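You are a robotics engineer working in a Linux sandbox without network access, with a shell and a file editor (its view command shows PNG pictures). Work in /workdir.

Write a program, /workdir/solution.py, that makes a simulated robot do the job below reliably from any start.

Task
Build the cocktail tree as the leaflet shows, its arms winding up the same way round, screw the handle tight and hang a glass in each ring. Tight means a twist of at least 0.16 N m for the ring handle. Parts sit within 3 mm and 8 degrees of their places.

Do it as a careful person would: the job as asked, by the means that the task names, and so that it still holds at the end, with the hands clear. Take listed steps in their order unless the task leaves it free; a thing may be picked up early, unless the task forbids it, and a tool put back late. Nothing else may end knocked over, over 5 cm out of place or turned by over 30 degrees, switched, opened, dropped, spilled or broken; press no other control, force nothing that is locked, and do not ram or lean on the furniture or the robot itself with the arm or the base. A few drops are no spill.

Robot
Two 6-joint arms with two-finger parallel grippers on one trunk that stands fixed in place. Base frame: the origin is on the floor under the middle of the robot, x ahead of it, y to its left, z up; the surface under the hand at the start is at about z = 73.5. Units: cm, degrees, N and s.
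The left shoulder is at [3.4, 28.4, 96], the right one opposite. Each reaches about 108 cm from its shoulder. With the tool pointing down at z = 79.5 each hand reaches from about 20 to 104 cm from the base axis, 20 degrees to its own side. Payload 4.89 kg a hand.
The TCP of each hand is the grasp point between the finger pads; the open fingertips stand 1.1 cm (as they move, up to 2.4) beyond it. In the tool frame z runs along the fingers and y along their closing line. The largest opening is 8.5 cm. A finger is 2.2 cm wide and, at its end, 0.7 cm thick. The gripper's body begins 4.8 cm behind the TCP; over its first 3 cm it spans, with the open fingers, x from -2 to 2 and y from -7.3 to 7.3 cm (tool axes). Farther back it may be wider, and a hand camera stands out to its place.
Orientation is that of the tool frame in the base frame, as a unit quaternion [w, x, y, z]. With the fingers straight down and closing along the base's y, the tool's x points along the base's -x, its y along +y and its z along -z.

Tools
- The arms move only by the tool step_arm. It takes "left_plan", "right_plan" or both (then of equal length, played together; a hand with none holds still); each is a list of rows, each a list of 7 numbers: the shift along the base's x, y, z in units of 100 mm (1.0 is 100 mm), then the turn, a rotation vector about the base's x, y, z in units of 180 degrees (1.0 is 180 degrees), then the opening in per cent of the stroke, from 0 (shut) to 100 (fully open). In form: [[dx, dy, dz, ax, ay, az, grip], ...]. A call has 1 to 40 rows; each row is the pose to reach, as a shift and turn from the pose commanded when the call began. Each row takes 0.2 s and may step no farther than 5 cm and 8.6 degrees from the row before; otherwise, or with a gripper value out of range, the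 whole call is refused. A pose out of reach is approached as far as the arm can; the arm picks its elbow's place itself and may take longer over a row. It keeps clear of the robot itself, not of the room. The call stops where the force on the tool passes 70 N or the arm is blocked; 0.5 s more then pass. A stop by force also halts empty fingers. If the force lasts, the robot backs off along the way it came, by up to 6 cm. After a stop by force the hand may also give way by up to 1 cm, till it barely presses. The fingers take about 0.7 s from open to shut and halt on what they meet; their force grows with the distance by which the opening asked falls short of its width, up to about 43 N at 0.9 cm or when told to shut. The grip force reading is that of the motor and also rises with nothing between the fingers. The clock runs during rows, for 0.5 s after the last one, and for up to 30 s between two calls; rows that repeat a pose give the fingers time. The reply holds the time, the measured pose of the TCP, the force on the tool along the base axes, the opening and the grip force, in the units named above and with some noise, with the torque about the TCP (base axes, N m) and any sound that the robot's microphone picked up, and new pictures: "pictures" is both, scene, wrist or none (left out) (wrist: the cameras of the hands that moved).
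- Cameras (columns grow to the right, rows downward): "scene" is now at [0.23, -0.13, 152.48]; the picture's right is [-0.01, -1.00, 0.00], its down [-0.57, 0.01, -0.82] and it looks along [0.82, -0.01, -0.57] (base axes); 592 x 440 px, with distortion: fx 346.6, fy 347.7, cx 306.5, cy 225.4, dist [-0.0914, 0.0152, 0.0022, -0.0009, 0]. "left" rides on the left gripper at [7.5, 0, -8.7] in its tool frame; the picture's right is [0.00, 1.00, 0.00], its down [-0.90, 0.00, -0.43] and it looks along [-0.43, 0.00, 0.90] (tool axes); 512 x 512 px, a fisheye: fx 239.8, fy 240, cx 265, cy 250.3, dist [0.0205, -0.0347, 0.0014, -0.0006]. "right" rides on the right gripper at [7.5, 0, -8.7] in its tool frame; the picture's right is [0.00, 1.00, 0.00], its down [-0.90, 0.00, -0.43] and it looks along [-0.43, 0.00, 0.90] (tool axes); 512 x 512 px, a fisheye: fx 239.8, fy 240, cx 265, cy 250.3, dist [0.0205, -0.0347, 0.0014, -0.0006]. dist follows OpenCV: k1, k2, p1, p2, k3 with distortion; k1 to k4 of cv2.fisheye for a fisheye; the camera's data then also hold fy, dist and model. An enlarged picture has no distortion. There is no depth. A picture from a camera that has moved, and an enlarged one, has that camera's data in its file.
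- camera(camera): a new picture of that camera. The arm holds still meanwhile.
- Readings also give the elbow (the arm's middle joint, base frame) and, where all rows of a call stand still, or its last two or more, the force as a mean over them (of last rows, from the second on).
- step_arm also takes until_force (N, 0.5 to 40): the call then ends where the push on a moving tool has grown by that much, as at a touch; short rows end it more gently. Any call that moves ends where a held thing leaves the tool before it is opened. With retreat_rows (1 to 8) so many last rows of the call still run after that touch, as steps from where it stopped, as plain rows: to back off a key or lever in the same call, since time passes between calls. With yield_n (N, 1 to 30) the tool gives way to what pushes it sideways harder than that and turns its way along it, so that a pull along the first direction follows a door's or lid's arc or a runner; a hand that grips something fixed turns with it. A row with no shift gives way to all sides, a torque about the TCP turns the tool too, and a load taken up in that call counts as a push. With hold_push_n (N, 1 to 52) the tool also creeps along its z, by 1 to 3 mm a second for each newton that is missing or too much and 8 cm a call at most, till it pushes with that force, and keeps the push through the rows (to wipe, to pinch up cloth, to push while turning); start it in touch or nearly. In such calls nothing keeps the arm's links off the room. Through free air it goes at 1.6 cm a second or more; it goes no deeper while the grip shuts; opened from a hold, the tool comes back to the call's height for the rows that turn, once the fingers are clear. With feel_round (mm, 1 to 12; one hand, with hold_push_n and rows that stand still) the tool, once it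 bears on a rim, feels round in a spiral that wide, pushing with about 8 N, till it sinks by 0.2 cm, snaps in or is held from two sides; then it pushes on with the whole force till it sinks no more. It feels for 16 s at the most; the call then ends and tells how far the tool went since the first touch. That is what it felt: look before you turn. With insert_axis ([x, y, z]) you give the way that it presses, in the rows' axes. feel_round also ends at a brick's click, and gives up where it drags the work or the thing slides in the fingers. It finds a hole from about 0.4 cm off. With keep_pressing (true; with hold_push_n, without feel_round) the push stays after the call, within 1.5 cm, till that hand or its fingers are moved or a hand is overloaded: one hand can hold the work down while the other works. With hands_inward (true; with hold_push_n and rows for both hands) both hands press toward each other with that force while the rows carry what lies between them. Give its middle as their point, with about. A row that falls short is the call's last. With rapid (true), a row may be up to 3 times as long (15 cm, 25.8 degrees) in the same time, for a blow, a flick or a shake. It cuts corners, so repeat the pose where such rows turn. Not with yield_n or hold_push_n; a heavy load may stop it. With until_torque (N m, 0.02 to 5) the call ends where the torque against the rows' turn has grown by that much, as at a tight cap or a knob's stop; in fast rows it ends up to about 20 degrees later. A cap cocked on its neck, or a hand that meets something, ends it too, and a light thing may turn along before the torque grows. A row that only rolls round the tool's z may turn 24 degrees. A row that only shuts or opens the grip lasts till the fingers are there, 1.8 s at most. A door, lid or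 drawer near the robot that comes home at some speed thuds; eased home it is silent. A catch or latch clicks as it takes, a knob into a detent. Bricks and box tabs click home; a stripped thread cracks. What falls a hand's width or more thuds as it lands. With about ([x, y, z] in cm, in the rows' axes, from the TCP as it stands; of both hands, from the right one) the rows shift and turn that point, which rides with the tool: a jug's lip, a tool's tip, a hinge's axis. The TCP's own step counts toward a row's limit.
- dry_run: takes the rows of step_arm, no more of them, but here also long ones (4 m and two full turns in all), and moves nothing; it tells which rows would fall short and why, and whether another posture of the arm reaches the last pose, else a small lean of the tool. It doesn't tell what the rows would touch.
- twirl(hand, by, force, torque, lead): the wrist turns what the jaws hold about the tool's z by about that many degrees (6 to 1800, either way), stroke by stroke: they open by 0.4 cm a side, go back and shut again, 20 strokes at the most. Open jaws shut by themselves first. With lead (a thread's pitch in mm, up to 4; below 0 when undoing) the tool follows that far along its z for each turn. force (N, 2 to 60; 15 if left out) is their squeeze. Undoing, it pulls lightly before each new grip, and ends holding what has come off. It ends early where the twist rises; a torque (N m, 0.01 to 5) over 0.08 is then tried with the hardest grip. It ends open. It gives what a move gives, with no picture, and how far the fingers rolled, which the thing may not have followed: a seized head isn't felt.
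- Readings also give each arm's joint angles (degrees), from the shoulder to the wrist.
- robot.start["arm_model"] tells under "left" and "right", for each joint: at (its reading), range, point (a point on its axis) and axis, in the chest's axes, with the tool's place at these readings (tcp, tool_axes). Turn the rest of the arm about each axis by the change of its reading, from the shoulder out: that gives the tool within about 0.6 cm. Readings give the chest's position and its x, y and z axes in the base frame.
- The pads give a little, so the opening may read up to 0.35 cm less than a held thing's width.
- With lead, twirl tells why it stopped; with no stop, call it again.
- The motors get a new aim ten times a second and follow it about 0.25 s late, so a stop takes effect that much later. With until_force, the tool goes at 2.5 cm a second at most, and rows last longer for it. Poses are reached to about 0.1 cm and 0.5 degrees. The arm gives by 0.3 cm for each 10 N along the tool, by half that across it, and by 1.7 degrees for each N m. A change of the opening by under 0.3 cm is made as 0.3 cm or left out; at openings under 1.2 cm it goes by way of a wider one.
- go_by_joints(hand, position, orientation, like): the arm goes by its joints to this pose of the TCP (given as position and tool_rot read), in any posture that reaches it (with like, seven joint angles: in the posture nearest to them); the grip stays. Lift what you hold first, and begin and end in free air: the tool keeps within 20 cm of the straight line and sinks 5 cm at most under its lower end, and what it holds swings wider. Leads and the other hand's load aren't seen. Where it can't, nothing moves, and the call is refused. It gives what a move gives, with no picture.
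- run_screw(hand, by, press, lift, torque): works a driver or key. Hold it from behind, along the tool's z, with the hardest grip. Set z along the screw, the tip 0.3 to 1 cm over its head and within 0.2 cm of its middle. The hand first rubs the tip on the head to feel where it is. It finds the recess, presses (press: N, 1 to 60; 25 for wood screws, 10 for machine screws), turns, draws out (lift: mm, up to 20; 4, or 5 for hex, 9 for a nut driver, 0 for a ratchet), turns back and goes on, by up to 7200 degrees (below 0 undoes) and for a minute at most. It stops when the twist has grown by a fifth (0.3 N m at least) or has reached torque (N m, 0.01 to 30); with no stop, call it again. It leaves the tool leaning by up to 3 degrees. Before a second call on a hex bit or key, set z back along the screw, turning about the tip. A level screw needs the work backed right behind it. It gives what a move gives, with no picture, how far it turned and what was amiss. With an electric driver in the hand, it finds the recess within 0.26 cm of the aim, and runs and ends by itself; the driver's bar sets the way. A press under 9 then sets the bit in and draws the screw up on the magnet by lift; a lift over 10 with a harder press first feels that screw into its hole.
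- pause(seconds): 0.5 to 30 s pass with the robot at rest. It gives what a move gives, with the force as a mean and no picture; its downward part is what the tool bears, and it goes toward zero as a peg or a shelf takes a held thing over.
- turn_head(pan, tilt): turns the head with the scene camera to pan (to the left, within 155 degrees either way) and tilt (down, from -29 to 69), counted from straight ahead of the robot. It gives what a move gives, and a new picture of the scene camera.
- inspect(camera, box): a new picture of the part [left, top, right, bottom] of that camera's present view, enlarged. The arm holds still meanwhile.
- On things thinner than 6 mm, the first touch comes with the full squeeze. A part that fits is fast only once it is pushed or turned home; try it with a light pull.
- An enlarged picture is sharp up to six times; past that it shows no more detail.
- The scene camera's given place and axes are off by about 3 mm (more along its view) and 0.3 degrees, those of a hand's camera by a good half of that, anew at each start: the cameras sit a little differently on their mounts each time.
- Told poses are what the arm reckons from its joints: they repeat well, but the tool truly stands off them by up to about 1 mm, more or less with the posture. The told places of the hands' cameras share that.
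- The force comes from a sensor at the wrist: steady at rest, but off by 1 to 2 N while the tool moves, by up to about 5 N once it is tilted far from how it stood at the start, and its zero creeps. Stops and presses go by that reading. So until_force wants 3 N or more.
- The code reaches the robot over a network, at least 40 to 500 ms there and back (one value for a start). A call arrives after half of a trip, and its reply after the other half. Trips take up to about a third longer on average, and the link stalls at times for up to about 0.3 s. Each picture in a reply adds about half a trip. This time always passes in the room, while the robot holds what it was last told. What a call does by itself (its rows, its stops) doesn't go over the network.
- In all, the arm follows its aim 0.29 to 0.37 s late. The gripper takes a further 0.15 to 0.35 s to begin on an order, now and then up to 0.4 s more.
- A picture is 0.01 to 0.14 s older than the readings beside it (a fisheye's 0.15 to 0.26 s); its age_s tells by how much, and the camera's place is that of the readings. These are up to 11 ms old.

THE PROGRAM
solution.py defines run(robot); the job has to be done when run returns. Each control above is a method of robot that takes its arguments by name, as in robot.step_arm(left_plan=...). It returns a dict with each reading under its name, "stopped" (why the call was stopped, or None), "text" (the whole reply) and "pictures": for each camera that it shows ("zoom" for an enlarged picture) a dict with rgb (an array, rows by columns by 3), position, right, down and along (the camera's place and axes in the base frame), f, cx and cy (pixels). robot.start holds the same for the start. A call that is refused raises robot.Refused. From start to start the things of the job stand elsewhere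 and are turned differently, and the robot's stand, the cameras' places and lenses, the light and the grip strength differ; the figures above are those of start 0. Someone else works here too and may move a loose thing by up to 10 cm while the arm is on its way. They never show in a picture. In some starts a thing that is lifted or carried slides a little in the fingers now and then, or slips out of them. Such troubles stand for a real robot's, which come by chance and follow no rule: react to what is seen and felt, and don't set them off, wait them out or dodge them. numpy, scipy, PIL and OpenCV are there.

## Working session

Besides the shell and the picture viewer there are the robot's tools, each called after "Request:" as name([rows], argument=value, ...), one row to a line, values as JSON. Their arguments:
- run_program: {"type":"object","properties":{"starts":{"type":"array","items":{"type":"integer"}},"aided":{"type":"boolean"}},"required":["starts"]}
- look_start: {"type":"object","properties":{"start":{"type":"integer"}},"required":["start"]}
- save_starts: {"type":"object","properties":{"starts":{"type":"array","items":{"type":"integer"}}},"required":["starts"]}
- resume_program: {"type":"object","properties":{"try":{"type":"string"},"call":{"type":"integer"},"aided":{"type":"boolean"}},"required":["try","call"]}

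Start 0 reads:
clock: 0.0
left_position: [52.6, 19.41, 103.11]
left_tool_rot: [0.0, 0.0, 1.0, 0.001]
left_wrist_force: [0.0, 0.0, 0.0]
left_wrist_torque: [0.0, 0.0, 0.0]
left_width: 8.52
left_grasp_force: 0.1
left_joint angles: [10.9, 3.3, 0.0, 103.2, 106.5, 90.1, 10.9]
left_elbow: [8.3, 40.88, 138.42]
right_position: [64.82, -34.74, 102.7]
right_tool_rot: [0.0, 0.0, 1.0, 0.0]
right_wrist_force: [0.0, 0.0, 0.0]
right_wrist_torque: [0.0, 0.0, 0.0]
right_width: 8.52
right_grasp_force: 0.1
right_joint angles: [-6.0, 13.5, 0.0, 91.9, 105.5, 90.0, -6.0]
right_elbow: [15.89, -42.31, 137.31]
chest position: [-0.0, 0.0, 96.0]
chest axes: [[1.0, 0.0, 0.0], [0.0, 1.0, 0.0], [0.0, 0.0, 1.0]]
head pan, tilt: [-0.8, 34.4]
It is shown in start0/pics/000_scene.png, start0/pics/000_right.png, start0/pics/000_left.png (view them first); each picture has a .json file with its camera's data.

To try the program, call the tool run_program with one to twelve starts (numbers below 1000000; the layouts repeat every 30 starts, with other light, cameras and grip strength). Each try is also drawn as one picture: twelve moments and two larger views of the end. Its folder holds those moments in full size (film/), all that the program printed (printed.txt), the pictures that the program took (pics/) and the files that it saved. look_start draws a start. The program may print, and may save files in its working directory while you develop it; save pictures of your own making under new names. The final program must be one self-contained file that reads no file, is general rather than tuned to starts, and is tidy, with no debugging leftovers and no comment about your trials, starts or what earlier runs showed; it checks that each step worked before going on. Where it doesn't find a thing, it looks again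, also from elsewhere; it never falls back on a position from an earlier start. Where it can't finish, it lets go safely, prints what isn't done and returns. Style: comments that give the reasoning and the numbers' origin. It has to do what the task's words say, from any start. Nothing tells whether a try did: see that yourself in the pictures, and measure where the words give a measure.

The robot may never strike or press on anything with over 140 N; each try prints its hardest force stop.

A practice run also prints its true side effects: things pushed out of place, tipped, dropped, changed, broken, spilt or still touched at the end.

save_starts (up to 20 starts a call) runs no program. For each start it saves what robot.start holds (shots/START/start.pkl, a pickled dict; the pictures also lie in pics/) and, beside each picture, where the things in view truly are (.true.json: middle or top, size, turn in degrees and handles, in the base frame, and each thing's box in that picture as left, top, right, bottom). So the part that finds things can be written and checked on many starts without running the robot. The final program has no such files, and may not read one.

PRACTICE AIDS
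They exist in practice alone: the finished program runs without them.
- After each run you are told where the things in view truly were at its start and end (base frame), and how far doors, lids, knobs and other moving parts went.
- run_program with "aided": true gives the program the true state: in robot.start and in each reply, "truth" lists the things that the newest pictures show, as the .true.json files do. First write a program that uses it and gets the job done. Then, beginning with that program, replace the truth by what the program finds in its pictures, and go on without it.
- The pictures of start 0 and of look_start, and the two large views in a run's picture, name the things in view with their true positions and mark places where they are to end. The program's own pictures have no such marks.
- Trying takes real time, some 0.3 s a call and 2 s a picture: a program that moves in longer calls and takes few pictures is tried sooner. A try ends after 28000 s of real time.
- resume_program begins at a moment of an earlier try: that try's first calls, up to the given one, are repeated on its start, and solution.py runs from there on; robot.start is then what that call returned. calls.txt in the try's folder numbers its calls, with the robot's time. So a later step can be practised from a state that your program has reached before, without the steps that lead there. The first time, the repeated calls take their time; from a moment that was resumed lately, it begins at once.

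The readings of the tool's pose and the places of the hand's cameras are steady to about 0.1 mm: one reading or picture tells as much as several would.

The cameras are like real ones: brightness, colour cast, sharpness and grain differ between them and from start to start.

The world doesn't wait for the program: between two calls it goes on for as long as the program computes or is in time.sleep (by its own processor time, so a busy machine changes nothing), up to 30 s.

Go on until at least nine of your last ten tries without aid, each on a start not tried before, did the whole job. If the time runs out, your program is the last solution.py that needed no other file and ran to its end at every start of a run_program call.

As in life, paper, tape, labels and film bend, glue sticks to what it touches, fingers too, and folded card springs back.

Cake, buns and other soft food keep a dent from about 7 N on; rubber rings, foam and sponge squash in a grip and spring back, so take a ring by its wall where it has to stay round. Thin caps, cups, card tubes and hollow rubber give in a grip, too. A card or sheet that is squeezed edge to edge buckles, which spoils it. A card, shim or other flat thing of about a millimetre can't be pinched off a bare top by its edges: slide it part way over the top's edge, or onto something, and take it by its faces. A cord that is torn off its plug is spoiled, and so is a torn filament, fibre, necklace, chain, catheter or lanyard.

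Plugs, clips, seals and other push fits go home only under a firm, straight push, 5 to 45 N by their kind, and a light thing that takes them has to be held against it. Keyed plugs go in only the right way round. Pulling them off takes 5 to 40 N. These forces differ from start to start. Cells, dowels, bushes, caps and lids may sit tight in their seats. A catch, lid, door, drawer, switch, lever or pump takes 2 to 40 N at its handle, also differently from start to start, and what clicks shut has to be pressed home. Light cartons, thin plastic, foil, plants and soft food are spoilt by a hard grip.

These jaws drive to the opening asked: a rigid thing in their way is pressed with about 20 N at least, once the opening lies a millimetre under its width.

```bash
cd /workdir; ls -laR . | head -50; for f in start0/pics/*.json; do echo $f; cat $f; echo; done; nproc; free -g; python3 -c "import cv2, scipy, numpy; print(cv2.__version__, scipy.__version__, numpy.__version__)"; python3 --version
```

```text
.:
total 16
drwxr-xr-x  4 agent agent 4096 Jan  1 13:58 .
drwxr-xr-x 22 root  root  4096 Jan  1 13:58 ..
drwxr-xr-x  2 agent agent 4096 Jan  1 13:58 pics
drwxr-xr-x  3 agent agent 4096 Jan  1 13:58 start0

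./pics:
total 8
drwxr-xr-x 2 agent agent 4096 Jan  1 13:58 .
drwxr-xr-x 4 agent agent 4096 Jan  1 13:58 ..

./start0:
total 12
drwxr-xr-x 3 agent agent 4096 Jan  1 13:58 .
drwxr-xr-x 4 agent agent 4096 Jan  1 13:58 ..
drwxr-xr-x 2 agent agent 4096 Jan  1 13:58 pics

./start0/pics:
total 996
drwxr-xr-x 2 agent agent   4096 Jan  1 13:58 .
drwxr-xr-x 3 agent agent   4096 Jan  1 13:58 ..
-rw-r--r-- 1 agent agent    267 Jan  1  1970 000_left.json
-rw-r--r-- 1 agent agent 351276 Jan  1  1970 000_left.png
-rw-r--r-- 1 agent agent    272 Jan  1  1970 000_right.json
-rw-r--r-- 1 agent agent 309350 Jan  1  1970 000_right.png
-rw-r--r-- 1 agent agent    272 Jan  1  1970 000_scene.json
-rw-r--r-- 1 agent agent 332384 Jan  1  1970 000_scene.png
start0/pics/000_left.json
{"position": [45.16, 19.44, 111.82], "right": [-0.0012, 1.0, 0.002], "down": [0.9021, 0.0003, 0.4315], "along": [0.4315, 0.0022, -0.9021], "f": 239.8, "cx": 265.0, "cy": 250.3, "fy": 240.0, "dist": [0.0205, -0.0347, 0.0014, -0.0006], "model": "fisheye", "age_s": 0.2}
start0/pics/000_right.json
{"position": [57.31, -34.64, 111.43], "right": [0.0001, 1.0, 0.0001], "down": [0.9022, -0.0002, 0.4312], "along": [0.4312, -0.0001, -0.9022], "f": 239.8, "cx": 265.0, "cy": 250.3, "fy": 240.0, "dist": [0.0205, -0.0347, 0.0014, -0.0006], "model": "fisheye", "age_s": 0.183}
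start0/pics/000_scene.json
{"position": [0.23, -0.13, 152.48], "right": [-0.0141, -0.9999, 0.0], "down": [-0.5651, 0.008, -0.825], "along": [0.8249, -0.0116, -0.5652], "f": 346.6, "cx": 306.5, "cy": 225.4, "fy": 347.7, "dist": [-0.0914, 0.0152, 0.0022, -0.0009, 0], "model": "radial", "age_s": 0.03}
2
               total        used        free      shared  buff/cache   available
Mem:               3           0           3           0           0           3
Swap:              0           0           0
4.12.0 1.16.1 2.3.5
Python 3.13.15
```

View /workdir/start0/pics/000_scene.png

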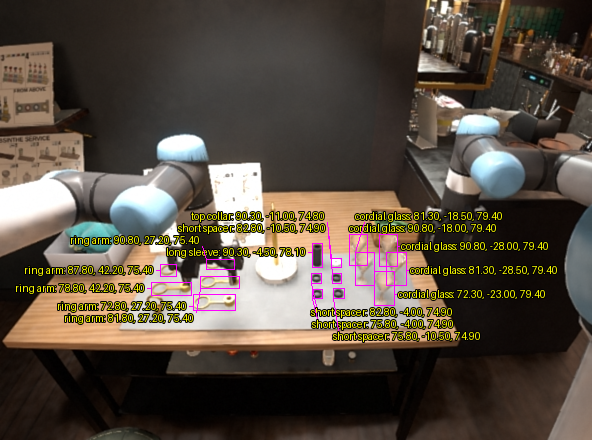

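View /workdir/start0/pics/000_right.png

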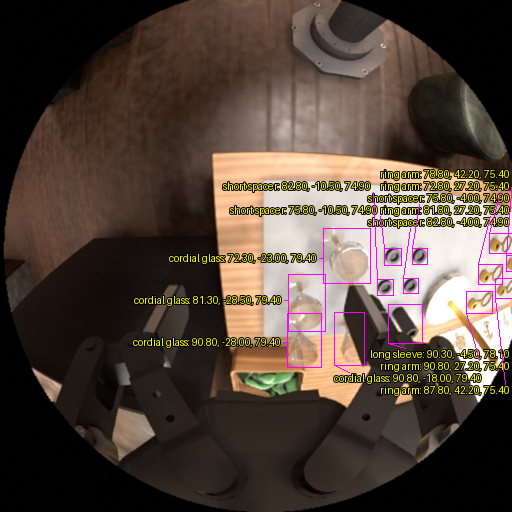

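View /workdir/start0/pics/000_left.png

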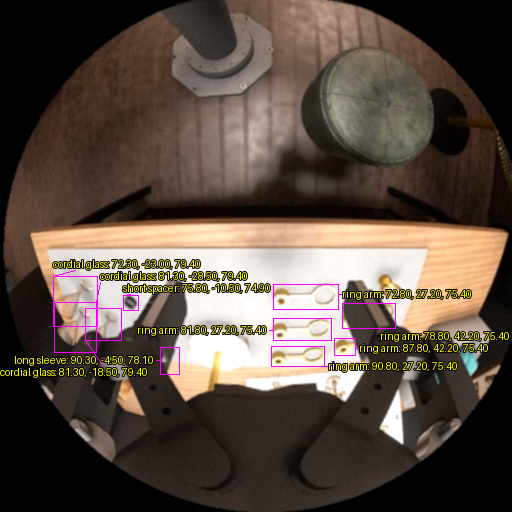

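Request:
save_starts(starts=[0,1,2,3,4,5,6,7,8,9,10,11,12,13,14,15,16,17,18,19])

```text
shots/0: start.pkl, pics/000_scene.true.json, pics/000_right.true.json, pics/000_left.true.json
shots/1: start.pkl, pics/000_scene.true.json, pics/000_right.true.json, pics/000_left.true.json
shots/2: start.pkl, pics/000_scene.true.json, pics/000_right.true.json, pics/000_left.true.json
shots/3: start.pkl, pics/000_scene.true.json, pics/000_right.true.json, pics/000_left.true.json
shots/4: start.pkl, pics/000_scene.true.json, pics/000_right.true.json, pics/000_left.true.json
shots/5: start.pkl, pics/000_scene.true.json, pics/000_right.true.json, pics/000_left.true.json
shots/6: start.pkl, pics/000_scene.true.json, pics/000_right.true.json, pics/000_left.true.json
shots/7: start.pkl, pics/000_scene.true.json, pics/000_right.true.json, pics/000_left.true.json
shots/8: start.pkl, pics/000_scene.true.json, pics/000_right.true.json, pics/000_left.true.json
shots/9: start.pkl, pics/000_scene.true.json, pics/000_right.true.json, pics/000_left.true.json
shots/10: start.pkl, pics/000_scene.true.json, pics/000_right.true.json, pics/000_left.true.json
shots/11: start.pkl, pics/000_scene.true.json, pics/000_right.true.json, pics/000_left.true.json
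shots/12: start.pkl, pics/000_scene.true.json, pics/000_right.true.json, pics/000_left.true.json
shots/13: start.pkl, pics/000_scene.true.json, pics/000_right.true.json, pics/000_left.true.json
shots/14: start.pkl, pics/000_scene.true.json, pics/000_right.true.json, pics/000_left.true.json
shots/15: start.pkl, pics/000_scene.true.json, pics/000_right.true.json, pics/000_left.true.json
shots/16: start.pkl, pics/000_scene.true.json, pics/000_right.true.json, pics/000_left.true.json
shots/17: start.pkl, pics/000_scene.true.json, pics/000_right.true.json, pics/000_left.true.json
shots/18: start.pkl, pics/000_scene.true.json, pics/000_right.true.json, pics/000_left.true.json
shots/19: start.pkl, pics/000_scene.true.json, pics/000_right.true.json, pics/000_left.true.json
```

Request:
look_start(start=1)

```text
clock: 0.0
left_position: [69.88, 26.31, 101.38]
left_tool_rot: [0.0, 0.0, 1.0, 0.0]
left_wrist_force: [0.0, 0.0, 0.0]
left_wrist_torque: [0.0, 0.0, 0.0]
left_width: 8.52
left_grasp_force: 0.1
left_joint angles: [2.0, 22.7, 0.0, 81.5, 104.2, 90.0, 2.0]
left_elbow: [22.4, 40.72, 135.18]
right_position: [54.44, -26.29, 104.6]
right_tool_rot: [0.0, 0.0, 1.0, 0.0]
right_wrist_force: [0.0, 0.0, 0.0]
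right_wrist_torque: [0.0, 0.0, 0.0]
right_width: 8.52
right_grasp_force: 0.1
right_joint angles: [2.7, 1.5, 0.0, 102.8, 104.4, 90.0, 2.7]
right_elbow: [7.11, -41.2, 138.5]
chest position: [-0.01, 0.01, 96.0]
chest axes: [[1.0, 0.0, 0.0], [0.0, 1.0, 0.0], [0.0, 0.0, 1.0]]
head pan, tilt: [4.0, 42.3]
pictures: runs/002_start1/pics/000_scene.png, runs/002_start1/pics/000_right.png, runs/002_start1/pics/000_left.png
```

```bash
cd /workdir; cat shots/0/pics/000_scene.true.json; echo; python3 -c "
import pickle
d=pickle.load(open('shots/0/start.pkl','rb'))
for k,v in d.items():
    if k=='pictures':
        for c,p in v.items(): print(c,{a:(b if a!='rgb' else b.shape) for a,b in p.items()})
    else: print(k,repr(v))
"; ls shots/0 shots/0/pics runs/*
```

```text
{"time_s": 0.0, "things": [{"name": "long sleeve", "centre": [90.3, -4.5, 78.1], "size": [3.2, 3.0, 7.5], "yaw": -90.0, "tilt": 0, "foot_top_z": [74.4, 81.9], "box": [312, 243, 322, 267]}, {"name": "ring arm", "centre": [90.8, 27.2, 75.4], "size": [12.6, 5.1, 2.0], "yaw": 90.0, "tilt": 0, "foot_top_z": [74.4, 76.4], "box": [206, 259, 234, 269]}, {"name": "cordial glass", "centre": [90.8, -18.0, 79.4], "size": [5.4, 5.1, 10.0], "yaw": -90.0, "tilt": 0, "foot_top_z": [74.4, 84.4], "box": [349, 234, 367, 265]}, {"name": "short spacer", "centre": [82.8, -4.0, 74.9], "size": [3.2, 3.0, 1.0], "yaw": -90.0, "tilt": 0, "foot_top_z": [74.4, 75.4], "box": [311, 273, 321, 283]}, {"name": "ring arm", "centre": [81.8, 27.2, 75.4], "size": [12.6, 5.1, 2.0], "yaw": 90.0, "tilt": 0, "foot_top_z": [74.4, 76.4], "box": [200, 276, 239, 288]}, {"name": "cordial glass", "centre": [90.8, -28.0, 79.4], "size": [5.4, 5.1, 10.0], "yaw": -90.0, "tilt": 0, "foot_top_z": [74.4, 84.4], "box": [379, 234, 397, 266]}, {"name": "short spacer", "centre":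 [75.8, -4.0, 74.9], "size": [3.2, 3.0, 1.0], "yaw": -90.0, "tilt": 0, "foot_top_z": [74.4, 75.4], "box": [312, 289, 322, 298]}, {"name": "ring arm", "centre": [72.8, 27.2, 75.4], "size": [12.6, 5.1, 2.0], "yaw": 90.0, "tilt": 0, "foot_top_z": [74.4, 76.4], "box": [193, 294, 235, 310]}, {"name": "cordial glass", "centre": [81.3, -18.5, 79.4], "size": [5.4, 5.1, 10.0], "yaw": -90.0, "tilt": 0, "foot_top_z": [74.4, 84.4], "box": [355, 252, 374, 285]}, {"name": "short spacer", "centre": [75.8, -10.5, 74.9], "size": [3.2, 3.0, 1.0], "yaw": -90.0, "tilt": 0, "foot_top_z": [74.4, 75.4], "box": [333, 288, 344, 298]}, {"name": "ring arm", "centre": [87.8, 42.2, 75.4], "size": [12.6, 5.1, 2.0], "yaw": 90.0, "tilt": 0, "foot_top_z": [74.4, 76.4], "box": [160, 264, 176, 276]}, {"name": "cordial glass", "centre": [81.3, -28.5, 79.4], "size": [5.4, 5.1, 10.0], "yaw": -90.0, "tilt": 0, "foot_top_z": [74.4, 84.4], "box": [386, 252, 406, 285]}, {"name": "short spacer", "centre": [82.8, -10.5, 74.9], "size": [3.2, 3.0, 1.0], "yaw": -90.0, "tilt": 0, "foot_top_z": [74.4, 75.4], "box": [332, 273, 341, 283]}, {"name": "ring arm", "centre": [78.8, 42.2, 75.4], "size": [12.6, 5.1, 2.0], "yaw": 90.0, "tilt": 0, "foot_top_z": [74.4, 76.4], "box": [151, 282, 191, 295]}, {"name": "cordial glass", "centre": [72.3, -23.0, 79.4], "size": [5.4, 5.1, 10.0], "yaw": -90.0, "tilt": 0, "foot_top_z": [74.4, 84.4], "box": [374, 271, 394, 305]}, {"name": "top collar", "centre": [90.3, -11.0, 74.8], "size": [3.6, 3.6, 0.8], "yaw": -90.0, "tilt": 0, "foot_top_z": [74.4, 75.2], "box": [331, 258, 341, 267]}]}
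stopped None
text 'clock: 0.0\nleft_position: [52.6, 19.41, 103.11]\nleft_tool_rot: [0.0, 0.0, 1.0, 0.001]\nleft_wrist_force: [0.0, 0.0, 0.0]\nleft_wrist_torque: [0.0, 0.0, 0.0]\nleft_width: 8.52\nleft_grasp_force: 0.1\nleft_joint angles: [10.9, 3.3, 0.0, 103.2, 106.5, 90.1, 10.9]\nleft_elbow: [8.3, 40.88, 138.42]\nright_position: [64.82, -34.74, 102.7]\nright_tool_rot: [0.0, 0.0, 1.0, 0.0]\nright_wrist_force: [0.0, 0.0, 0.0]\nright_wrist_torque: [0.0, 0.0, 0.0]\nright_width: 8.52\nright_grasp_force: 0.1\nright_joint angles: [-6.0, 13.5, 0.0, 91.9, 105.5, 90.0, -6.0]\nright_elbow: [15.89, -42.31, 137.31]\nchest position: [-0.0, 0.0, 96.0]\nchest axes: [[1.0, 0.0, 0.0], [0.0, 1.0, 0.0], [0.0, 0.0, 1.0]]\nhead pan, tilt: [-0.8, 34.4]'
clock 0.0
left_position [52.6, 19.41, 103.11]
left_tool_rot [0.0, 0.0, 1.0, 0.001]
left_wrist_force [0.0, 0.0, 0.0]
left_wrist_torque [0.0, 0.0, 0.0]
left_width 8.52
left_grasp_force 0.1
left_joint angles [10.9, 3.3, 0.0, 103.2, 106.5, 90.1, 10.9]
left_elbow [8.3, 40.88, 138.42]
right_position [64.82, -34.74, 102.7]
right_tool_rot [0.0, 0.0, 1.0, 0.0]
right_wrist_force [0.0, 0.0, 0.0]
right_wrist_torque [0.0, 0.0, 0.0]
right_width 8.52
right_grasp_force 0.1
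right_joint angles [-6.0, 13.5, 0.0, 91.9, 105.5, 90.0, -6.0]
right_elbow [15.89, -42.31, 137.31]
chest position [-0.0, 0.0, 96.0]
chest axes [[1.0, 0.0, 0.0], [0.0, 1.0, 0.0], [0.0, 0.0, 1.0]]
head pan, tilt [-0.8, 34.4]
scene {'position': array([ 2.3000e-01, -1.3000e-01,  1.5248e+02]), 'right': array([-0.0141, -0.9999,  0.    ]), 'down': array([-0.5651,  0.008 , -0.825 ]), 'along': array([ 0.8249, -0.0116, -0.5652]), 'f': 346.6, 'cx': 306.5, 'cy': 225.4, 'fy': 347.7, 'dist': array([-0.0914,  0.0152,  0.0022, -0.0009,  0.    ]), 'model': 'radial', 'age_s': 0.03, 'rgb': (440, 592, 3)}
right {'position': array([ 57.31, -34.64, 111.43]), 'right': array([1.e-04, 1.e+00, 1.e-04]), 'down': array([ 9.022e-01, -2.000e-04,  4.312e-01]), 'along': array([ 4.312e-01, -1.000e-04, -9.022e-01]), 'f': 239.8, 'cx': 265.0, 'cy': 250.3, 'fy': 240.0, 'dist': array([ 0.0205, -0.0347,  0.0014, -0.0006]), 'model': 'fisheye', 'age_s': 0.183, 'rgb': (512, 512, 3)}
left {'position': array([ 45.16,  19.44, 111.82]), 'right': array([-0.0012,  1.    ,  0.002 ]), 'down': array([9.021e-01, 3.000e-04, 4.315e-01]), 'along': array([ 0.4315,  0.0022, -0.9021]), 'f': 239.8, 'cx': 265.0, 'cy': 250.3, 'fy': 240.0, 'dist': array([ 0.0205, -0.0347,  0.0014, -0.0006]), 'model': 'fisheye', 'age_s': 0.2, 'rgb': (512, 512, 3)}
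arm_model {'left': {'at': [10.9, 3.28, 0.0, 103.2, 106.5, 90.08, 10.93], 'range': [[-170.0, 170.0], [-95.0, 112.0], [0.0, 0.0], [2.0, 164.0], [-66.0, 273.0], [-170.0, 170.0], [-175.0, 175.0]], 'point': [[6.0, 42.0, 0.0], [3.39, 28.45, 0.0], [3.39, 28.45, 0.0], [8.25, 40.85, 42.43], [45.17, 33.74, 31.31], [42.76, 21.27, 31.31], [52.59, 19.39, 21.32]], 'axis': [[0.0, 0.0, -1.0], [0.1892, 0.9819, 0.0], [0.0, 0.0, 0.0], [0.1892, 0.9819, 0.0], [-0.1892, -0.9819, 0.0], [0.9819, -0.1892, 0.0004], [-0.0007, -0.0013, 1.0]], 'slides': [False, False, False, False, False, False, False], 'tcp': [52.6, 19.41, 7.11], 'tool_axes': [[-1.0, -0.0004, -0.0007], [-0.0004, 1.0, 0.0013], [0.0007, 0.0013, -1.0]]}, 'right': {'at': [-6.04, 13.5, 0.0, 91.94, 105.47, 90.02, -5.99], 'range': [[-170.0, 170.0], [-95.0, 112.0], [0.0, 0.0], [2.0, 164.0], [-66.0, 273.0], [-170.0, 170.0], [-175.0, 175.0]], 'point': [[6.0, -42.0, 0.0], [7.45, -28.28, 0.0], [7.45, -28.28, 0.0], [15.94, -42.35, 41.33], [53.52, -46.32, 30.89], [54.85, -33.69, 30.89], [64.8, -34.75, 20.89]], 'axis': [[0.0, 0.0, 1.0], [0.1052, 0.9945, 0.0], [0.0, 0.0, 0.0], [0.1052, 0.9945, 0.0], [-0.1052, -0.9945, 0.0], [-0.9945, 0.1052, -0.0004], [0.0004, -0.0003, -1.0]], 'slides': [False, False, False, False, False, False, False], 'tcp': [64.81, -34.75, 6.69], 'tool_axes': [[-1.0, 0.0008, -0.0004], [0.0008, 1.0, -0.0003], [0.0004, -0.0003, -1.0]]}}
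runs/002_start1:
pics

shots/0:
pics
start.pkl

shots/0/pics:
000_left.json
000_left.png
000_left.true.json
000_right.json
000_right.png
000_right.true.json
000_scene.json
000_scene.png
000_scene.true.json
```

View /workdir/runs/002_start1/pics/000_scene.png

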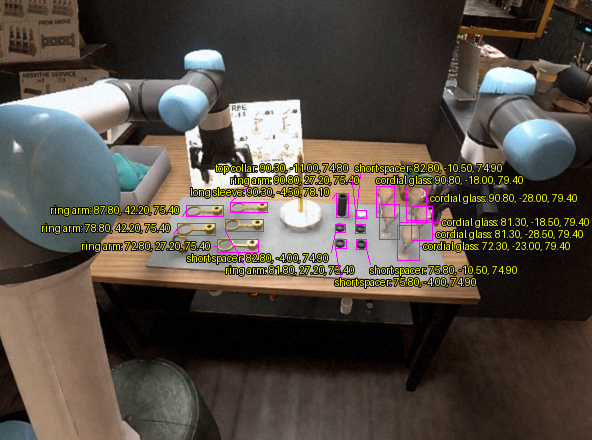

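Request:
save_starts(starts=[20,21,22,23,24,25,26,27,28,29])

```text
shots/20: start.pkl, pics/000_scene.true.json, pics/000_right.true.json, pics/000_left.true.json
shots/21: start.pkl, pics/000_scene.true.json, pics/000_right.true.json, pics/000_left.true.json
shots/22: start.pkl, pics/000_scene.true.json, pics/000_right.true.json, pics/000_left.true.json
shots/23: start.pkl, pics/000_scene.true.json, pics/000_right.true.json, pics/000_left.true.json
shots/24: start.pkl, pics/000_scene.true.json, pics/000_right.true.json, pics/000_left.true.json
shots/25: start.pkl, pics/000_scene.true.json, pics/000_right.true.json, pics/000_left.true.json
shots/26: start.pkl, pics/000_scene.true.json, pics/000_right.true.json, pics/000_left.true.json
shots/27: start.pkl, pics/000_scene.true.json, pics/000_right.true.json, pics/000_left.true.json
shots/28: start.pkl, pics/000_scene.true.json, pics/000_right.true.json, pics/000_left.true.json
shots/29: start.pkl, pics/000_scene.true.json, pics/000_right.true.json, pics/000_left.true.json
```

```bash
cd /workdir; python3 -c "
import json,pickle
for s in range(30):
    th={}
    for c in ['scene','left','right']:
        for t in json.load(open(f'shots/{s}/pics/000_{c}.true.json'))['things']:
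            th[(t['name'],tuple(t['centre']))]=t
    d=pickle.load(open(f'shots/{s}/start.pkl','rb'))
    print(s,len(th),d['head pan, tilt'],d['left_position'],d['right_position'],d['chest position'])
    names=sorted(set(k[0] for k in th))
    for n in names:
        print('    ',n,[(k[1],th[k]['yaw']) for k in th if k[0]==n], [th[k]['size'] for k in th if k[0]==n][0])
" | head -150
```

```text
0 16 [-0.8, 34.4] [52.6, 19.41, 103.11] [64.82, -34.74, 102.7] [-0.0, 0.0, 96.0]
     cordial glass [((90.8, -18.0, 79.4), -90.0), ((90.8, -28.0, 79.4), -90.0), ((81.3, -18.5, 79.4), -90.0), ((81.3, -28.5, 79.4), -90.0), ((72.3, -23.0, 79.4), -90.0)] [5.4, 5.1, 10.0]
     long sleeve [((90.3, -4.5, 78.1), -90.0)] [3.2, 3.0, 7.5]
     ring arm [((90.8, 27.2, 75.4), 90.0), ((81.8, 27.2, 75.4), 90.0), ((72.8, 27.2, 75.4), 90.0), ((87.8, 42.2, 75.4), 90.0), ((78.8, 42.2, 75.4), 90.0)] [12.6, 5.1, 2.0]
     short spacer [((82.8, -4.0, 74.9), -90.0), ((75.8, -4.0, 74.9), -90.0), ((75.8, -10.5, 74.9), -90.0), ((82.8, -10.5, 74.9), -90.0)] [3.2, 3.0, 1.0]
     top collar [((90.3, -11.0, 74.8), -90.0)] [3.6, 3.6, 0.8]
1 16 [4.0, 42.3] [69.88, 26.31, 101.38] [54.44, -26.29, 104.6] [-0.01, 0.01, 96.0]
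     cordial glass [((90.8, -18.0, 79.4), -90.0), ((90.8, -28.0, 79.4), -90.0), ((81.3, -18.5, 79.4), -90.0), ((81.3, -28.5, 79.4), -90.0), ((72.3, -23.0, 79.4), -90.0)] [5.4, 5.1, 10.0]
     long sleeve [((90.3, -4.5, 78.1), -90.0)] [3.2, 3.0, 7.5]
     ring arm [((90.8, 27.2, 75.4), 90.0), ((81.8, 27.2, 75.4), 90.0), ((72.8, 27.2, 75.4), 90.0), ((87.8, 42.2, 75.4), 90.0), ((78.8, 42.2, 75.4), 90.0)] [12.6, 5.1, 2.0]
     short spacer [((82.8, -4.0, 74.9), -90.0), ((75.8, -4.0, 74.9), -90.0), ((75.8, -10.5, 74.9), -90.0), ((82.8, -10.5, 74.9), -90.0)] [3.2, 3.0, 1.0]
     top collar [((90.3, -11.0, 74.8), -90.0)] [3.6, 3.6, 0.8]
2 16 [3.3, 42.4] [54.36, 13.85, 108.2] [70.11, -30.59, 102.25] [0.0, -0.01, 96.01]
     cordial glass [((90.8, -18.0, 79.4), -90.0), ((90.8, -28.0, 79.4), -90.0), ((81.3, -18.5, 79.4), -90.0), ((81.3, -28.5, 79.4), -90.0), ((72.3, -23.0, 79.4), -90.0)] [5.4, 5.1, 10.0]
     long sleeve [((90.3, -4.5, 78.1), -90.0)] [3.2, 3.0, 7.5]
     ring arm [((90.8, 27.2, 75.4), 90.0), ((81.8, 27.2, 75.4), 90.0), ((72.8, 27.2, 75.4), 90.0), ((87.8, 42.2, 75.4), 90.0), ((78.8, 42.2, 75.4), 90.0)] [12.6, 5.1, 2.0]
     short spacer [((82.8, -4.0, 74.9), -90.0), ((75.8, -4.0, 74.9), -90.0), ((75.8, -10.5, 74.9), -90.0), ((82.8, -10.5, 74.9), -90.0)] [3.2, 3.0, 1.0]
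     top collar [((90.3, -11.0, 74.8), -90.0)] [3.6, 3.6, 0.8]
3 16 [4.0, 42.4] [63.01, 25.46, 109.41] [64.07, -33.16, 106.62] [-0.01, -0.01, 96.01]
     cordial glass [((90.8, -18.0, 79.4), -90.0), ((90.8, -28.0, 79.4), -90.0), ((81.3, -18.5, 79.4), -90.0), ((81.3, -28.5, 79.4), -90.0), ((72.3, -23.0, 79.4), -90.0)] [5.4, 5.1, 10.0]
     long sleeve [((90.3, -4.5, 78.1), -90.0)] [3.2, 3.0, 7.5]
     ring arm [((90.8, 27.2, 75.4), 90.0), ((81.8, 27.2, 75.4), 90.0), ((72.8, 27.2, 75.4), 90.0), ((87.8, 42.2, 75.4), 90.0), ((78.8, 42.2, 75.4), 90.0)] [12.6, 5.1, 2.0]
     short spacer [((82.8, -4.0, 74.9), -90.0), ((75.8, -4.0, 74.9), -90.0), ((75.8, -10.5, 74.9), -90.0), ((82.8, -10.5, 74.9), -90.0)] [3.2, 3.0, 1.0]
     top collar [((90.3, -11.0, 74.8), -90.0)] [3.6, 3.6, 0.8]
4 16 [11.9, 42.9] [53.4, 17.07, 110.82] [51.85, -21.25, 102.11] [-0.02, -0.0, 96.02]
     cordial glass [((90.8, -18.0, 79.4), -90.0), ((90.8, -28.0, 79.4), -90.0), ((81.3, -18.5, 79.4), -90.0), ((81.3, -28.5, 79.4), -90.0), ((72.3, -23.0, 79.4), -90.0)] [5.4, 5.1, 10.0]
     long sleeve [((90.3, -4.5, 78.1), -90.0)] [3.2, 3.0, 7.5]
     ring arm [((90.8, 27.2, 75.4), 90.0), ((81.8, 27.2, 75.4), 90.0), ((72.8, 27.2, 75.4), 90.0), ((87.8, 42.2, 75.4), 90.0), ((78.8, 42.2, 75.4), 90.0)] [12.6, 5.1, 2.0]
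     short spacer [((82.8, -4.0, 74.9), -90.0), ((75.8, -4.0, 74.9), -90.0), ((75.8, -10.5, 74.9), -90.0), ((82.8, -10.5, 74.9), -90.0)] [3.2, 3.0, 1.0]
     top collar [((90.3, -11.0, 74.8), -90.0)] [3.6, 3.6, 0.8]
5 16 [6.5, 43.4] [65.45, 23.51, 108.11] [66.96, -41.37, 108.45] [0.01, -0.01, 96.01]
     cordial glass [((90.8, -18.0, 79.4), -90.0), ((90.8, -28.0, 79.4), -90.0), ((81.3, -18.5, 79.4), -90.0), ((81.3, -28.5, 79.4), -90.0), ((72.3, -23.0, 79.4), -90.0)] [5.4, 5.1, 10.0]
     long sleeve [((90.3, -4.5, 78.1), -90.0)] [3.2, 3.0, 7.5]
     ring arm [((90.8, 27.2, 75.4), 90.0), ((81.8, 27.2, 75.4), 90.0), ((72.8, 27.2, 75.4), 90.0), ((87.8, 42.2, 75.4), 90.0), ((78.8, 42.2, 75.4), 90.0)] [12.6, 5.1, 2.0]
     short spacer [((82.8, -4.0, 74.9), -90.0), ((75.8, -4.0, 74.9), -90.0), ((75.8, -10.5, 74.9), -90.0), ((82.8, -10.5, 74.9), -90.0)] [3.2, 3.0, 1.0]
     top collar [((90.3, -11.0, 74.8), -90.0)] [3.6, 3.6, 0.8]
6 16 [3.6, 37.9] [55.55, 25.7, 110.67] [56.48, -26.65, 110.3] [0.01, 0.0, 95.99]
     cordial glass [((90.8, -18.0, 79.4), -90.0), ((90.8, -28.0, 79.4), -90.0), ((81.3, -18.5, 79.4), -90.0), ((81.3, -28.5, 79.4), -90.0), ((72.3, -23.0, 79.4), -90.0)] [5.4, 5.1, 10.0]
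     long sleeve [((90.3, -4.5, 78.1), -90.0)] [3.2, 3.0, 7.5]
     ring arm [((90.8, 27.2, 75.4), 90.0), ((81.8, 27.2, 75.4), 90.0), ((72.8, 27.2, 75.4), 90.0), ((87.8, 42.2, 75.4), 90.0), ((78.8, 42.2, 75.4), 90.0)] [12.6, 5.1, 2.0]
     short spacer [((82.8, -4.0, 74.9), -90.0), ((75.8, -4.0, 74.9), -90.0), ((75.8, -10.5, 74.9), -90.0), ((82.8, -10.5, 74.9), -90.0)] [3.2, 3.0, 1.0]
     top collar [((90.3, -11.0, 74.8), -90.0)] [3.6, 3.6, 0.8]
7 16 [7.5, 43.8] [56.12, 25.65, 103.7] [62.89, -26.66, 100.71] [0.01, 0.0, 96.01]
     cordial glass [((90.8, -18.0, 79.4), -90.0), ((90.8, -28.0, 79.4), -90.0), ((81.3, -18.5, 79.4), -90.0), ((81.3, -28.5, 79.4), -90.0), ((72.3, -23.0, 79.4), -90.0)] [5.4, 5.1, 10.0]
     long sleeve [((90.3, -4.5, 78.1), -90.0)] [3.2, 3.0, 7.5]
     ring arm [((90.8, 27.2, 75.4), 90.0), ((81.8, 27.2, 75.4), 90.0), ((72.8, 27.2, 75.4), 90.0), ((87.8, 42.2, 75.4), 90.0), ((78.8, 42.2, 75.4), 90.0)] [12.6, 5.1, 2.0]
     short spacer [((82.8, -4.0, 74.9), -90.0), ((75.8, -4.0, 74.9), -90.0), ((75.8, -10.5, 74.9), -90.0), ((82.8, -10.5, 74.9), -90.0)] [3.2, 3.0, 1.0]
     top collar [((90.3, -11.0, 74.8), -90.0)] [3.6, 3.6, 0.8]
8 16 [5.8, 42.5] [64.58, 23.56, 106.22] [66.35, -28.11, 100.63] [0.0, 0.01, 96.0]
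     cordial glass [((90.8, -18.0, 79.4), -90.0), ((90.8, -28.0, 79.4), -90.0), ((81.3, -18.5, 79.4), -90.0), ((81.3, -28.5, 79.4), -90.0), ((72.3, -23.0, 79.4), -90.0)] [5.4, 5.1, 10.0]
     long sleeve [((90.3, -4.5, 78.1), -90.0)] [3.2, 3.0, 7.5]
     ring arm [((90.8, 27.2, 75.4), 90.0), ((81.8, 27.2, 75.4), 90.0), ((72.8, 27.2, 75.4), 90.0), ((87.8, 42.2, 75.4), 90.0), ((78.8, 42.2, 75.4), 90.0)] [12.6, 5.1, 2.0]
     short spacer [((82.8, -4.0, 74.9), -90.0), ((75.8, -4.0, 74.9), -90.0), ((75.8, -10.5, 74.9), -90.0), ((82.8, -10.5, 74.9), -90.0)] [3.2, 3.0, 1.0]
     top collar [((90.3, -11.0, 74.8), -90.0)] [3.6, 3.6, 0.8]
9 16 [2.4, 40.1] [54.2, 14.59, 102.59] [67.85, -39.22, 106.13] [0.01, 0.02, 95.99]
     cordial glass [((90.8, -18.0, 79.4), -90.0), ((90.8, -28.0, 79.4), -90.0), ((81.3, -18.5, 79.4), -90.0), ((81.3, -28.5, 79.4), -90.0), ((72.3, -23.0, 79.4), -90.0)] [5.4, 5.1, 10.0]
     long sleeve [((90.3, -4.5, 78.1), -90.0)] [3.2, 3.0, 7.5]
     ring arm [((90.8, 27.2, 75.4), 90.0), ((81.8, 27.2, 75.4), 90.0), ((72.8, 27.2, 75.4), 90.0), ((87.8, 42.2, 75.4), 90.0), ((78.8, 42.2, 75.4), 90.0)] [12.6, 5.1, 2.0]
     short spacer [((82.8, -4.0, 74.9), -90.0), ((75.8, -4.0, 74.9), -90.0), ((75.8, -10.5, 74.9), -90.0), ((82.8, -10.5, 74.9), -90.0)] [3.2, 3.0, 1.0]
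     top collar [((90.3, -11.0, 74.8), -90.0)] [3.6, 3.6, 0.8]
10 16 [10.1, 32.3] [59.54, 16.26, 107.28] [61.96, -24.68, 103.04] [0.02, 0.02, 96.0]
     cordial glass [((90.8, -18.0, 79.4), -90.0), ((90.8, -28.0, 79.4), -90.0), ((81.3, -18.5, 79.4), -90.0), ((81.3, -28.5, 79.4), -90.0), ((72.3, -23.0, 79.4), -90.0)] [5.4, 5.1, 10.0]
     long sleeve [((90.3, -4.5, 78.1), -90.0)] [3.2, 3.0, 7.5]
     ring arm [((90.8, 27.2, 75.4), 90.0), ((81.8, 27.2, 75.4), 90.0), ((72.8, 27.2, 75.4), 90.0), ((87.8, 42.2, 75.4), 90.0), ((78.8, 42.2, 75.4), 90.0)] [12.6, 5.1, 2.0]
     short spacer [((82.8, -4.0, 74.9), -90.0), ((75.8, -4.0, 74.9), -90.0), ((75.8, -10.5, 74.9), -90.0), ((82.8, -10.5, 74.9), -90.0)] [3.2, 3.0, 1.0]
     top collar [((90.3, -11.0, 74.8), -90.0)] [3.6, 3.6, 0.8]
11 16 [2.8, 45.5] [53.78, 15.78, 110.79] [53.46, -27.46, 105.14] [0.01, 0.01, 95.98]
     cordial glass [((90.8, -18.0, 79.4), -90.0), ((90.8, -28.0, 79.4), -90.0), ((81.3, -18.5, 79.4), -90.0), ((81.3, -28.5, 79.4), -90.0), ((72.3, -23.0, 79.4), -90.0)] [5.4, 5.1, 10.0]
     long sleeve [((90.3, -4.5, 78.1), -90.0)] [3.2, 3.0, 7.5]
     ring arm [((90.8, 27.2, 75.4), 90.0), ((81.8, 27.2, 75.4), 90.0), ((72.8, 27.2, 75.4), 90.0), ((87.8, 42.2, 75.4), 90.0), ((78.8, 42.2, 75.4), 90.0)] [12.6, 5.1, 2.0]
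     short spacer [((82.8, -4.0, 74.9), -90.0), ((75.8, -4.0, 74.9), -90.0), ((75.8, -10.5, 74.9), -90.0), ((82.8, -10.5, 74.9), -90.0)] [3.2, 3.0, 1.0]
     top collar [((90.3, -11.0, 74.8), -90.0)] [3.6, 3.6, 0.8]
12 16 [5.0, 42.4] [67.25, 24.71, 105.05] [53.61, -25.61, 108.24] [0.0, -0.0, 96.0]
     cordial glass [((90.8, -18.0, 79.4), -90.0), ((90.8, -28.0, 79.4), -90.0), ((81.3, -18.5, 79.4), -90.0), ((81.3, -28.5, 79.4), -90.0), ((72.3, -23.0, 79.4), -90.0)] [5.4, 5.1, 10.0]
     long sleeve [((90.3, -4.5, 78.1), -90.0)] [3.2, 3.0, 7.5]
     ring arm [((90.8, 27.2, 75.4), 90.0), ((81.8, 27.2, 75.4), 90.0), ((72.8, 27.2, 75.4), 90.0), ((87.8, 42.2, 75.4), 90.0), ((78.8, 42.2, 75.4), 90.0)] [12.6, 5.1, 2.0]
     short spacer [((82.8, -4.0, 74.9), -90.0), ((75.8, -4.0, 74.9), -90.0), ((75.8, -10.5, 74.9), -90.0), ((82.8, -10.5, 74.9), -90.0)] [3.2, 3.0, 1.0]
     top collar [((90.3, -11.0, 74.8), -90.0)] [3.6, 3.6, 0.8]
13 16 [10.0, 40.7] [53.07, 17.99, 110.71] [63.21, -29.17, 103.23] [0.01, 0.01, 96.02]
     cordial glass [((90.8, -18.0, 79.4), -90.0), ((90.8, -28.0, 79.4), -90.0), ((81.3, -18.5, 79.4), -90.0), ((81.3, -28.5, 79.4), -90.0), ((72.3, -23.0, 79.4), -90.0)] [5.4, 5.1, 10.0]
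     long sleeve [((90.3, -4.5, 78.1), -90.0)] [3.2, 3.0, 7.5]
     ring arm [((90.8, 27.2, 75.4), 90.0), ((81.8, 27.2, 75.4), 90.0), ((72.8, 27.2, 75.4), 90.0), ((87.8, 42.2, 75.4), 90.0), ((78.8, 42.2, 75.4), 90.0)] [12.6, 5.1, 2.0]
     short spacer [((82.8, -4.0, 74.9), -90.0), ((75.8, -4.0, 74.9), -90.0), ((75.8, -10.5, 74.9), -90.0), ((82.8, -10.5, 74.9), -90.0)] [3.2, 3.0, 1.0]
     top collar [((90.3, -11.0, 74.8), -90.0)] [3.6, 3.6, 0.8]
14 16 [3.2, 41.6] [67.04, 20.24, 104.78] [59.63, -32.89, 110.81] [-0.01, 0.01, 96.02]
     cordial glass [((90.8, -18.0, 79.4), -90.0), ((90.8, -28.0, 79.4), -90.0), ((81.3, -18.5, 79.4), -90.0), ((81.3, -28.5, 79.4), -90.0), ((72.3, -23.0, 79.4), -90.0)] [5.4, 5.1, 10.0]
     long sleeve [((90.3, -4.5, 78.1), -90.0)] [3.2, 3.0, 7.5]
     ring arm [((90.8, 27.2, 75.4), 90.0), ((81.8, 27.2, 75.4), 90.0), ((72.8, 27.2, 75.4), 90.0), ((87.8, 42.2, 75.4), 90.0), ((78.8, 42.2, 75.4), 90.0)] [12.6, 5.1, 2.0]
     short spacer [((82.8, -4.0, 74.9), -90.0), ((75.8, -4.0, 74.9), -90.0), ((75.8, -10.5, 74.9), -90.0), ((82.8, -10.5, 74.9), -90.0)] [3.2, 3.0, 1.0]
     top collar [((90.3, -11.0, 74.8), -90.0)] [3.6, 3.6, 0.8]
15 16 [9.2, 42.8] [53.68, 16.12, 111.03] [65.43, -29.54, 109.35] [0.0, 0.01, 95.99]
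     cordial glass [((90.8, -18.0, 79.4), -90.0), ((90.8, -28.0, 79.4), -90.0), ((81.3, -18.5, 79.4), -90.0), ((81.3, -28.5, 79.4), -90.0), ((72.3, -23.0, 79.4), -90.0)] [5.4, 5.1, 10.0]
     long sleeve [((90.3, -4.5, 78.1), -90.0)] [3.2, 3.0, 7.5]
     ring arm [((90.8, 27.2, 75.4), 90.0), ((81.8, 27.2, 75.4), 90.0), ((72.8, 27.2, 75.4), 90.0), ((87.8, 42.2, 75.4), 90.0), ((78.8, 42.2, 75.4), 90.0)] [12.6, 5.1, 2.0]
     short spacer [((82.8, -4.0, 74.9), -90.0), ((75.8, -4.0, 74.9), -90.0), ((75.8, -10.5, 74.9), -90.0), ((82.8, -10.5, 74.9), -90.0)] [3.2, 3.0, 1.0]
     top collar [((90.3, -11.0, 74.8), -90.0)] [3.6, 3.6, 0.8]
16 16 [4.8, 42.4] [67.02, 27.38, 105.69] [54.8, -23.3, 102.12] [-0.0, -0.0, 95.99]
     cordial glass [((90.8, -18.0, 79.4), -90.0), ((90.8, -28.0, 79.4), -90.0), ((81.3, -18.5, 79.4), -90.0), ((81.3, -28.5, 79.4), -90.0), ((72.3, -23.0, 79.4), -90.0)] [5.4, 5.1, 10.0]
     long sleeve [((90.3, -4.5, 78.1), -90.0)] [3.2, 3.0, 7.5]
     ring arm [((90.8, 27.2, 75.4), 90.0), ((81.8, 27.2, 75.4), 90.0), ((72.8, 27.2, 75.4), 90.0), ((87.8, 42.2, 75.4), 90.0), ((78.8, 42.2, 75.4), 90.0)] [12.6, 5.1, 2.0]
     short spacer [((82.8, -4.0, 74.9), -90.0), ((75.8, -4.0, 74.9), -90.0), ((75.8, -10.5, 74.9), -90.0), ((82.8, -10.5, 74.9), -90.0)] [3.2, 3.0, 1.0]
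     top collar [((90.3, -11.0, 74.8), -90.0)] [3.6, 3.6, 0.8]
17 16 [2.7, 41.7] [62.33, 23.78, 100.81] [56.06, -33.4, 108.98] [0.02, 0.0, 96.02]
     cordial glass [((90.8, -18.0, 79.4), -90.0), ((90.8, -28.0, 79.4), -90.0), ((81.3, -18.5, 79.4), -90.0), ((81.3, -28.5, 79.4), -90.0), ((72.3, -23.0, 79.4), -90.0)] [5.4, 5.1, 10.0]
     long sleeve [((90.3, -4.5, 78.1), -90.0)] [3.2, 3.0, 7.5]
     ring arm [((90.8, 27.2, 75.4), 90.0), ((81.8, 27.2, 75.4), 90.0), ((72.8, 27.2, 75.4), 90.0), ((87.8, 42.2, 75.4), 90.0), ((78.8, 42.2, 75.4), 90.0)] [12.6, 5.1, 2.0]
     short spacer [((82.8, -4.0, 74.9), -90.0), ((75.8, -4.0, 74.9), -90.0), ((75.8, -10.5, 74.9), -90.0), ((82.8, -10.5, 74.9), -90.0)] [3.2, 3.0, 1.0]
     top collar [((90.3, -11.0, 74.8), -90.0)] [3.6, 3.6, 0.8]
18 16 [10.6, 32.1] [52.22, 20.31, 105.36] [51.58, -22.02, 107.29] [-0.0, -0.0, 95.99]
     cordial glass [((90.8, -18.0, 79.4), -90.0), ((90.8, -28.0, 79.4), -90.0), ((81.3, -18.5, 79.4), -90.0), ((81.3, -28.5, 79.4), -90.0), ((72.3, -23.0, 79.4), -90.0)] [5.4, 5.1, 10.0]
     long sleeve [((90.3, -4.5, 78.1), -90.0)] [3.2, 3.0, 7.5]
     ring arm [((90.8, 27.2, 75.4), 90.0), ((81.8, 27.2, 75.4), 90.0), ((72.8, 27.2, 75.4), 90.0), ((87.8, 42.2, 75.4), 90.0), ((78.8, 42.2, 75.4), 90.0)] [12.6, 5.1, 2.0]
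     short spacer [((82.8, -4.0, 74.9), -90.0), ((75.8, -4.0, 74.9), -90.0), ((75.8, -10.5, 74.9), -90.0), ((82.8, -10.5, 74.9), -90.0)] [3.2, 3.0, 1.0]
     top collar [((90.3, -11.0, 74.8), -90.0)] [3.6, 3.6, 0.8]
19 16 [4.2, 41.6] [63.24, 18.5, 105.58] [49.86, -25.59, 108.66] [0.02, -0.01, 96.01]
     cordial glass [((90.8, -18.0, 79.4), -90.0), ((90.8, -28.0, 79.4), -90.0), ((81.3, -18.5, 79.4), -90.0), ((81.3, -28.5, 79.4), -90.0), ((72.3, -23.0, 79.4), -90.0)] [5.4, 5.1, 10.0]
     long sleeve [((90.3, -4.5, 78.1), -90.0)] [3.2, 3.0, 7.5]
     ring arm [((90.8, 27.2, 75.4), 90.0), ((81.8, 27.2, 75.4), 90.0), ((72.8, 27.2, 75.4), 90.0), ((87.8, 42.2, 75.4), 90.0), ((78.8, 42.2, 75.4), 90.0)] [12.6, 5.1, 2.0]
     short spacer [((82.8, -4.0, 74.9), -90.0), ((75.8, -4.0, 74.9), -90.0), ((75.8, -10.5, 74.9), -90.0), ((82.8, -10.5, 74.9), -90.0)] [3.2, 3.0, 1.0]
     top collar [((90.3, -11.0, 74.8), -90.0)] [3.6, 3.6, 0.8]
20 16 [-7.9, 40.4] [52.42, 19.9, 107.54] [52.35, -19.92, 105.81] [-0.0, -0.01, 95.98]
     cordial glass [((90.8, -18.0, 79.4), -90.0), ((90.8, -28.0, 79.4), -90.0), ((81.3, -18.5, 79.4), -90.0), ((81.3, -28.5, 79.4), -90.0), ((72.3, -23.0, 79.4), -90.0)] [5.4, 5.1, 10.0]
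     long sleeve [((90.3, -4.5, 78.1), -90.0)] [3.2, 3.0, 7.5]
     ring arm [((90.8, 27.2, 75.4), 90.0), ((81.8, 27.2, 75.4), 90.0), ((72.8, 27.2, 75.4), 90.0), ((87.8, 42.2, 75.4), 90.0), ((78.8, 42.2, 75.4), 90.0)] [12.6, 5.1, 2.0]
     short spacer [((82.8, -4.0, 74.9), -90.0), ((75.8, -4.0, 74.9), -90.0), ((75.8, -10.5, 74.9), -90.0), ((82.8, -10.5, 74.9), -90.0)] [3.2, 3.0, 1.0]
     top collar [((90.3, -11.0, 74.8), -90.0)] [3.6, 3.6, 0.8]
21 16 [7.3, 44.0] [54.28, 14.02, 104.08] [62.36, -30.23, 102.36] [-0.01, 0.0, 96.01]
     cordial glass [((90.8, -18.0, 79.4), -90.0), ((90.8, -28.0, 79.4), -90.0), ((81.3, -18.5, 79.4), -90.0), ((81.3, -28.5, 79.4), -90.0), ((72.3, -23.0, 79.4), -90.0)] [5.4, 5.1, 10.0]
     long sleeve [((90.3, -4.5, 78.1), -90.0)] [3.2, 3.0, 7.5]
     ring arm [((90.8, 27.2, 75.4), 90.0), ((81.8, 27.2, 75.4), 90.0), ((72.8, 27.2, 75.4), 90.0), ((87.8, 42.2, 75.4), 90.0), ((78.8, 42.2, 75.4), 90.0)] [12.6, 5.1, 2.0]
     short spacer [((82.8, -4.0, 74.9), -90.0), ((75.8, -4.0, 74.9), -90.0), ((75.8, -10.5, 74.9), -90.0), ((82.8, -10.5, 74.9), -90.0)] [3.2, 3.0, 1.0]
     top collar [((90.3, -11.0, 74.8), -90.0)] [3.6, 3.6, 0.8]
22 16 [1.7, 37.4] [54.12, 14.69, 105.89] [62.55, -32.69, 104.84] [-0.0, -0.0, 96.01]
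     cordial glass [((90.8, -18.0, 79.4), -90.0), ((90.8, -28.0, 79.4), -90.0), ((81.3, -18.5, 79.4), -90.0), ((81.3, -28.5, 79.4), -90.0), ((72.3, -23.0, 79.4), -90.0)] [5.4, 5.1, 10.0]
     long sleeve [((90.3, -4.5, 78.1), -90.0)] [3.2, 3.0, 7.5]
     ring arm [((90.8, 27.2, 75.4), 90.0), ((81.8, 27.2, 75.4), 90.0), ((72.8, 27.2, 75.4), 90.0), ((87.8, 42.2, 75.4), 90.0), ((78.8, 42.2, 75.4), 90.0)] [12.6, 5.1, 2.0]
     short spacer [((82.8, -4.0, 74.9), -90.0), ((75.8, -4.0, 74.9), -90.0), ((75.8, -10.5, 74.9), -90.0), ((82.8, -10.5, 74.9), -90.0)] [3.2, 3.0, 1.0]
     top collar [((90.3, -11.0, 74.8), -90.0)] [3.6, 3.6, 0.8]
23 16 [6.4, 43.3] [58.58, 25.01, 102.62] [60.77, -35.97, 108.6] [0.0, 0.01, 96.0]
     cordial glass [((90.8, -18.0, 79.4), -90.0), ((90.8, -28.0, 79.4), -90.0), ((81.3, -18.5, 79.4), -90.0), ((81.3, -28.5, 79.4), -90.0), ((72.3, -23.0, 79.4), -90.0)] [5.4, 5.1, 10.0]
     long sleeve [((90.3, -4.5, 78.1), -90.0)] [3.2, 3.0, 7.5]
     ring arm [((90.8, 27.2, 75.4), 90.0), ((81.8, 27.2, 75.4), 90.0), ((72.8, 27.2, 75.4), 90.0), ((87.8, 42.2, 75.4), 90.0), ((78.8, 42.2, 75.4), 90.0)] [12.6, 5.1, 2.0]
     short spacer [((82.8, -4.0, 74.9), -90.0), ((75.8, -4.0, 74.9), -90.0), ((75.8, -10.5, 74.9), -90.0), ((82.8, -10.5, 74.9), -90.0)] [3.2, 3.0, 1.0]
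     top collar [((90.3, -11.0, 74.8), -90.0)] [3.6, 3.6, 0.8]
24 16 [4.5, 42.7] [54.07, 14.88, 108.63] [54.1, -26.8, 102.6] [-0.01, -0.0, 96.01]
     cordial glass [((90.8, -18.0, 79.4), -90.0), ((90.8, -28.0, 79.4), -90.0), ((81.3, -18.5, 79.4), -90.0), ((81.3, -28.5, 79.4), -90.0), ((72.3, -23.0, 79.4), -90.0)] [5.4, 5.1, 10.0]
     long sleeve [((90.3, -4.5, 78.1), -90.0)] [3.2, 3.0, 7.5]
     ring arm [((90.8, 27.2, 75.4), 90.0), ((81.8, 27.2, 75.4), 90.0), ((72.8, 27.2, 75.4), 90.0), ((87.8, 42.2, 75.4), 90.0), ((78.8, 42.2, 75.4), 90.0)] [12.6, 5.1, 2.0]
     short spacer [((82.8, -4.0, 74.9), -90.0), ((75.8, -4.0, 74.9), -90.0), ((75.8, -10.5, 74.9), -90.0), ((82.8, -10.5, 74.9), -90.0)] [3.2, 3.0, 1.0]
     top collar [((90.3, -11.0, 74.8), -90.0)] [3.6, 3.6, 0.8]
```

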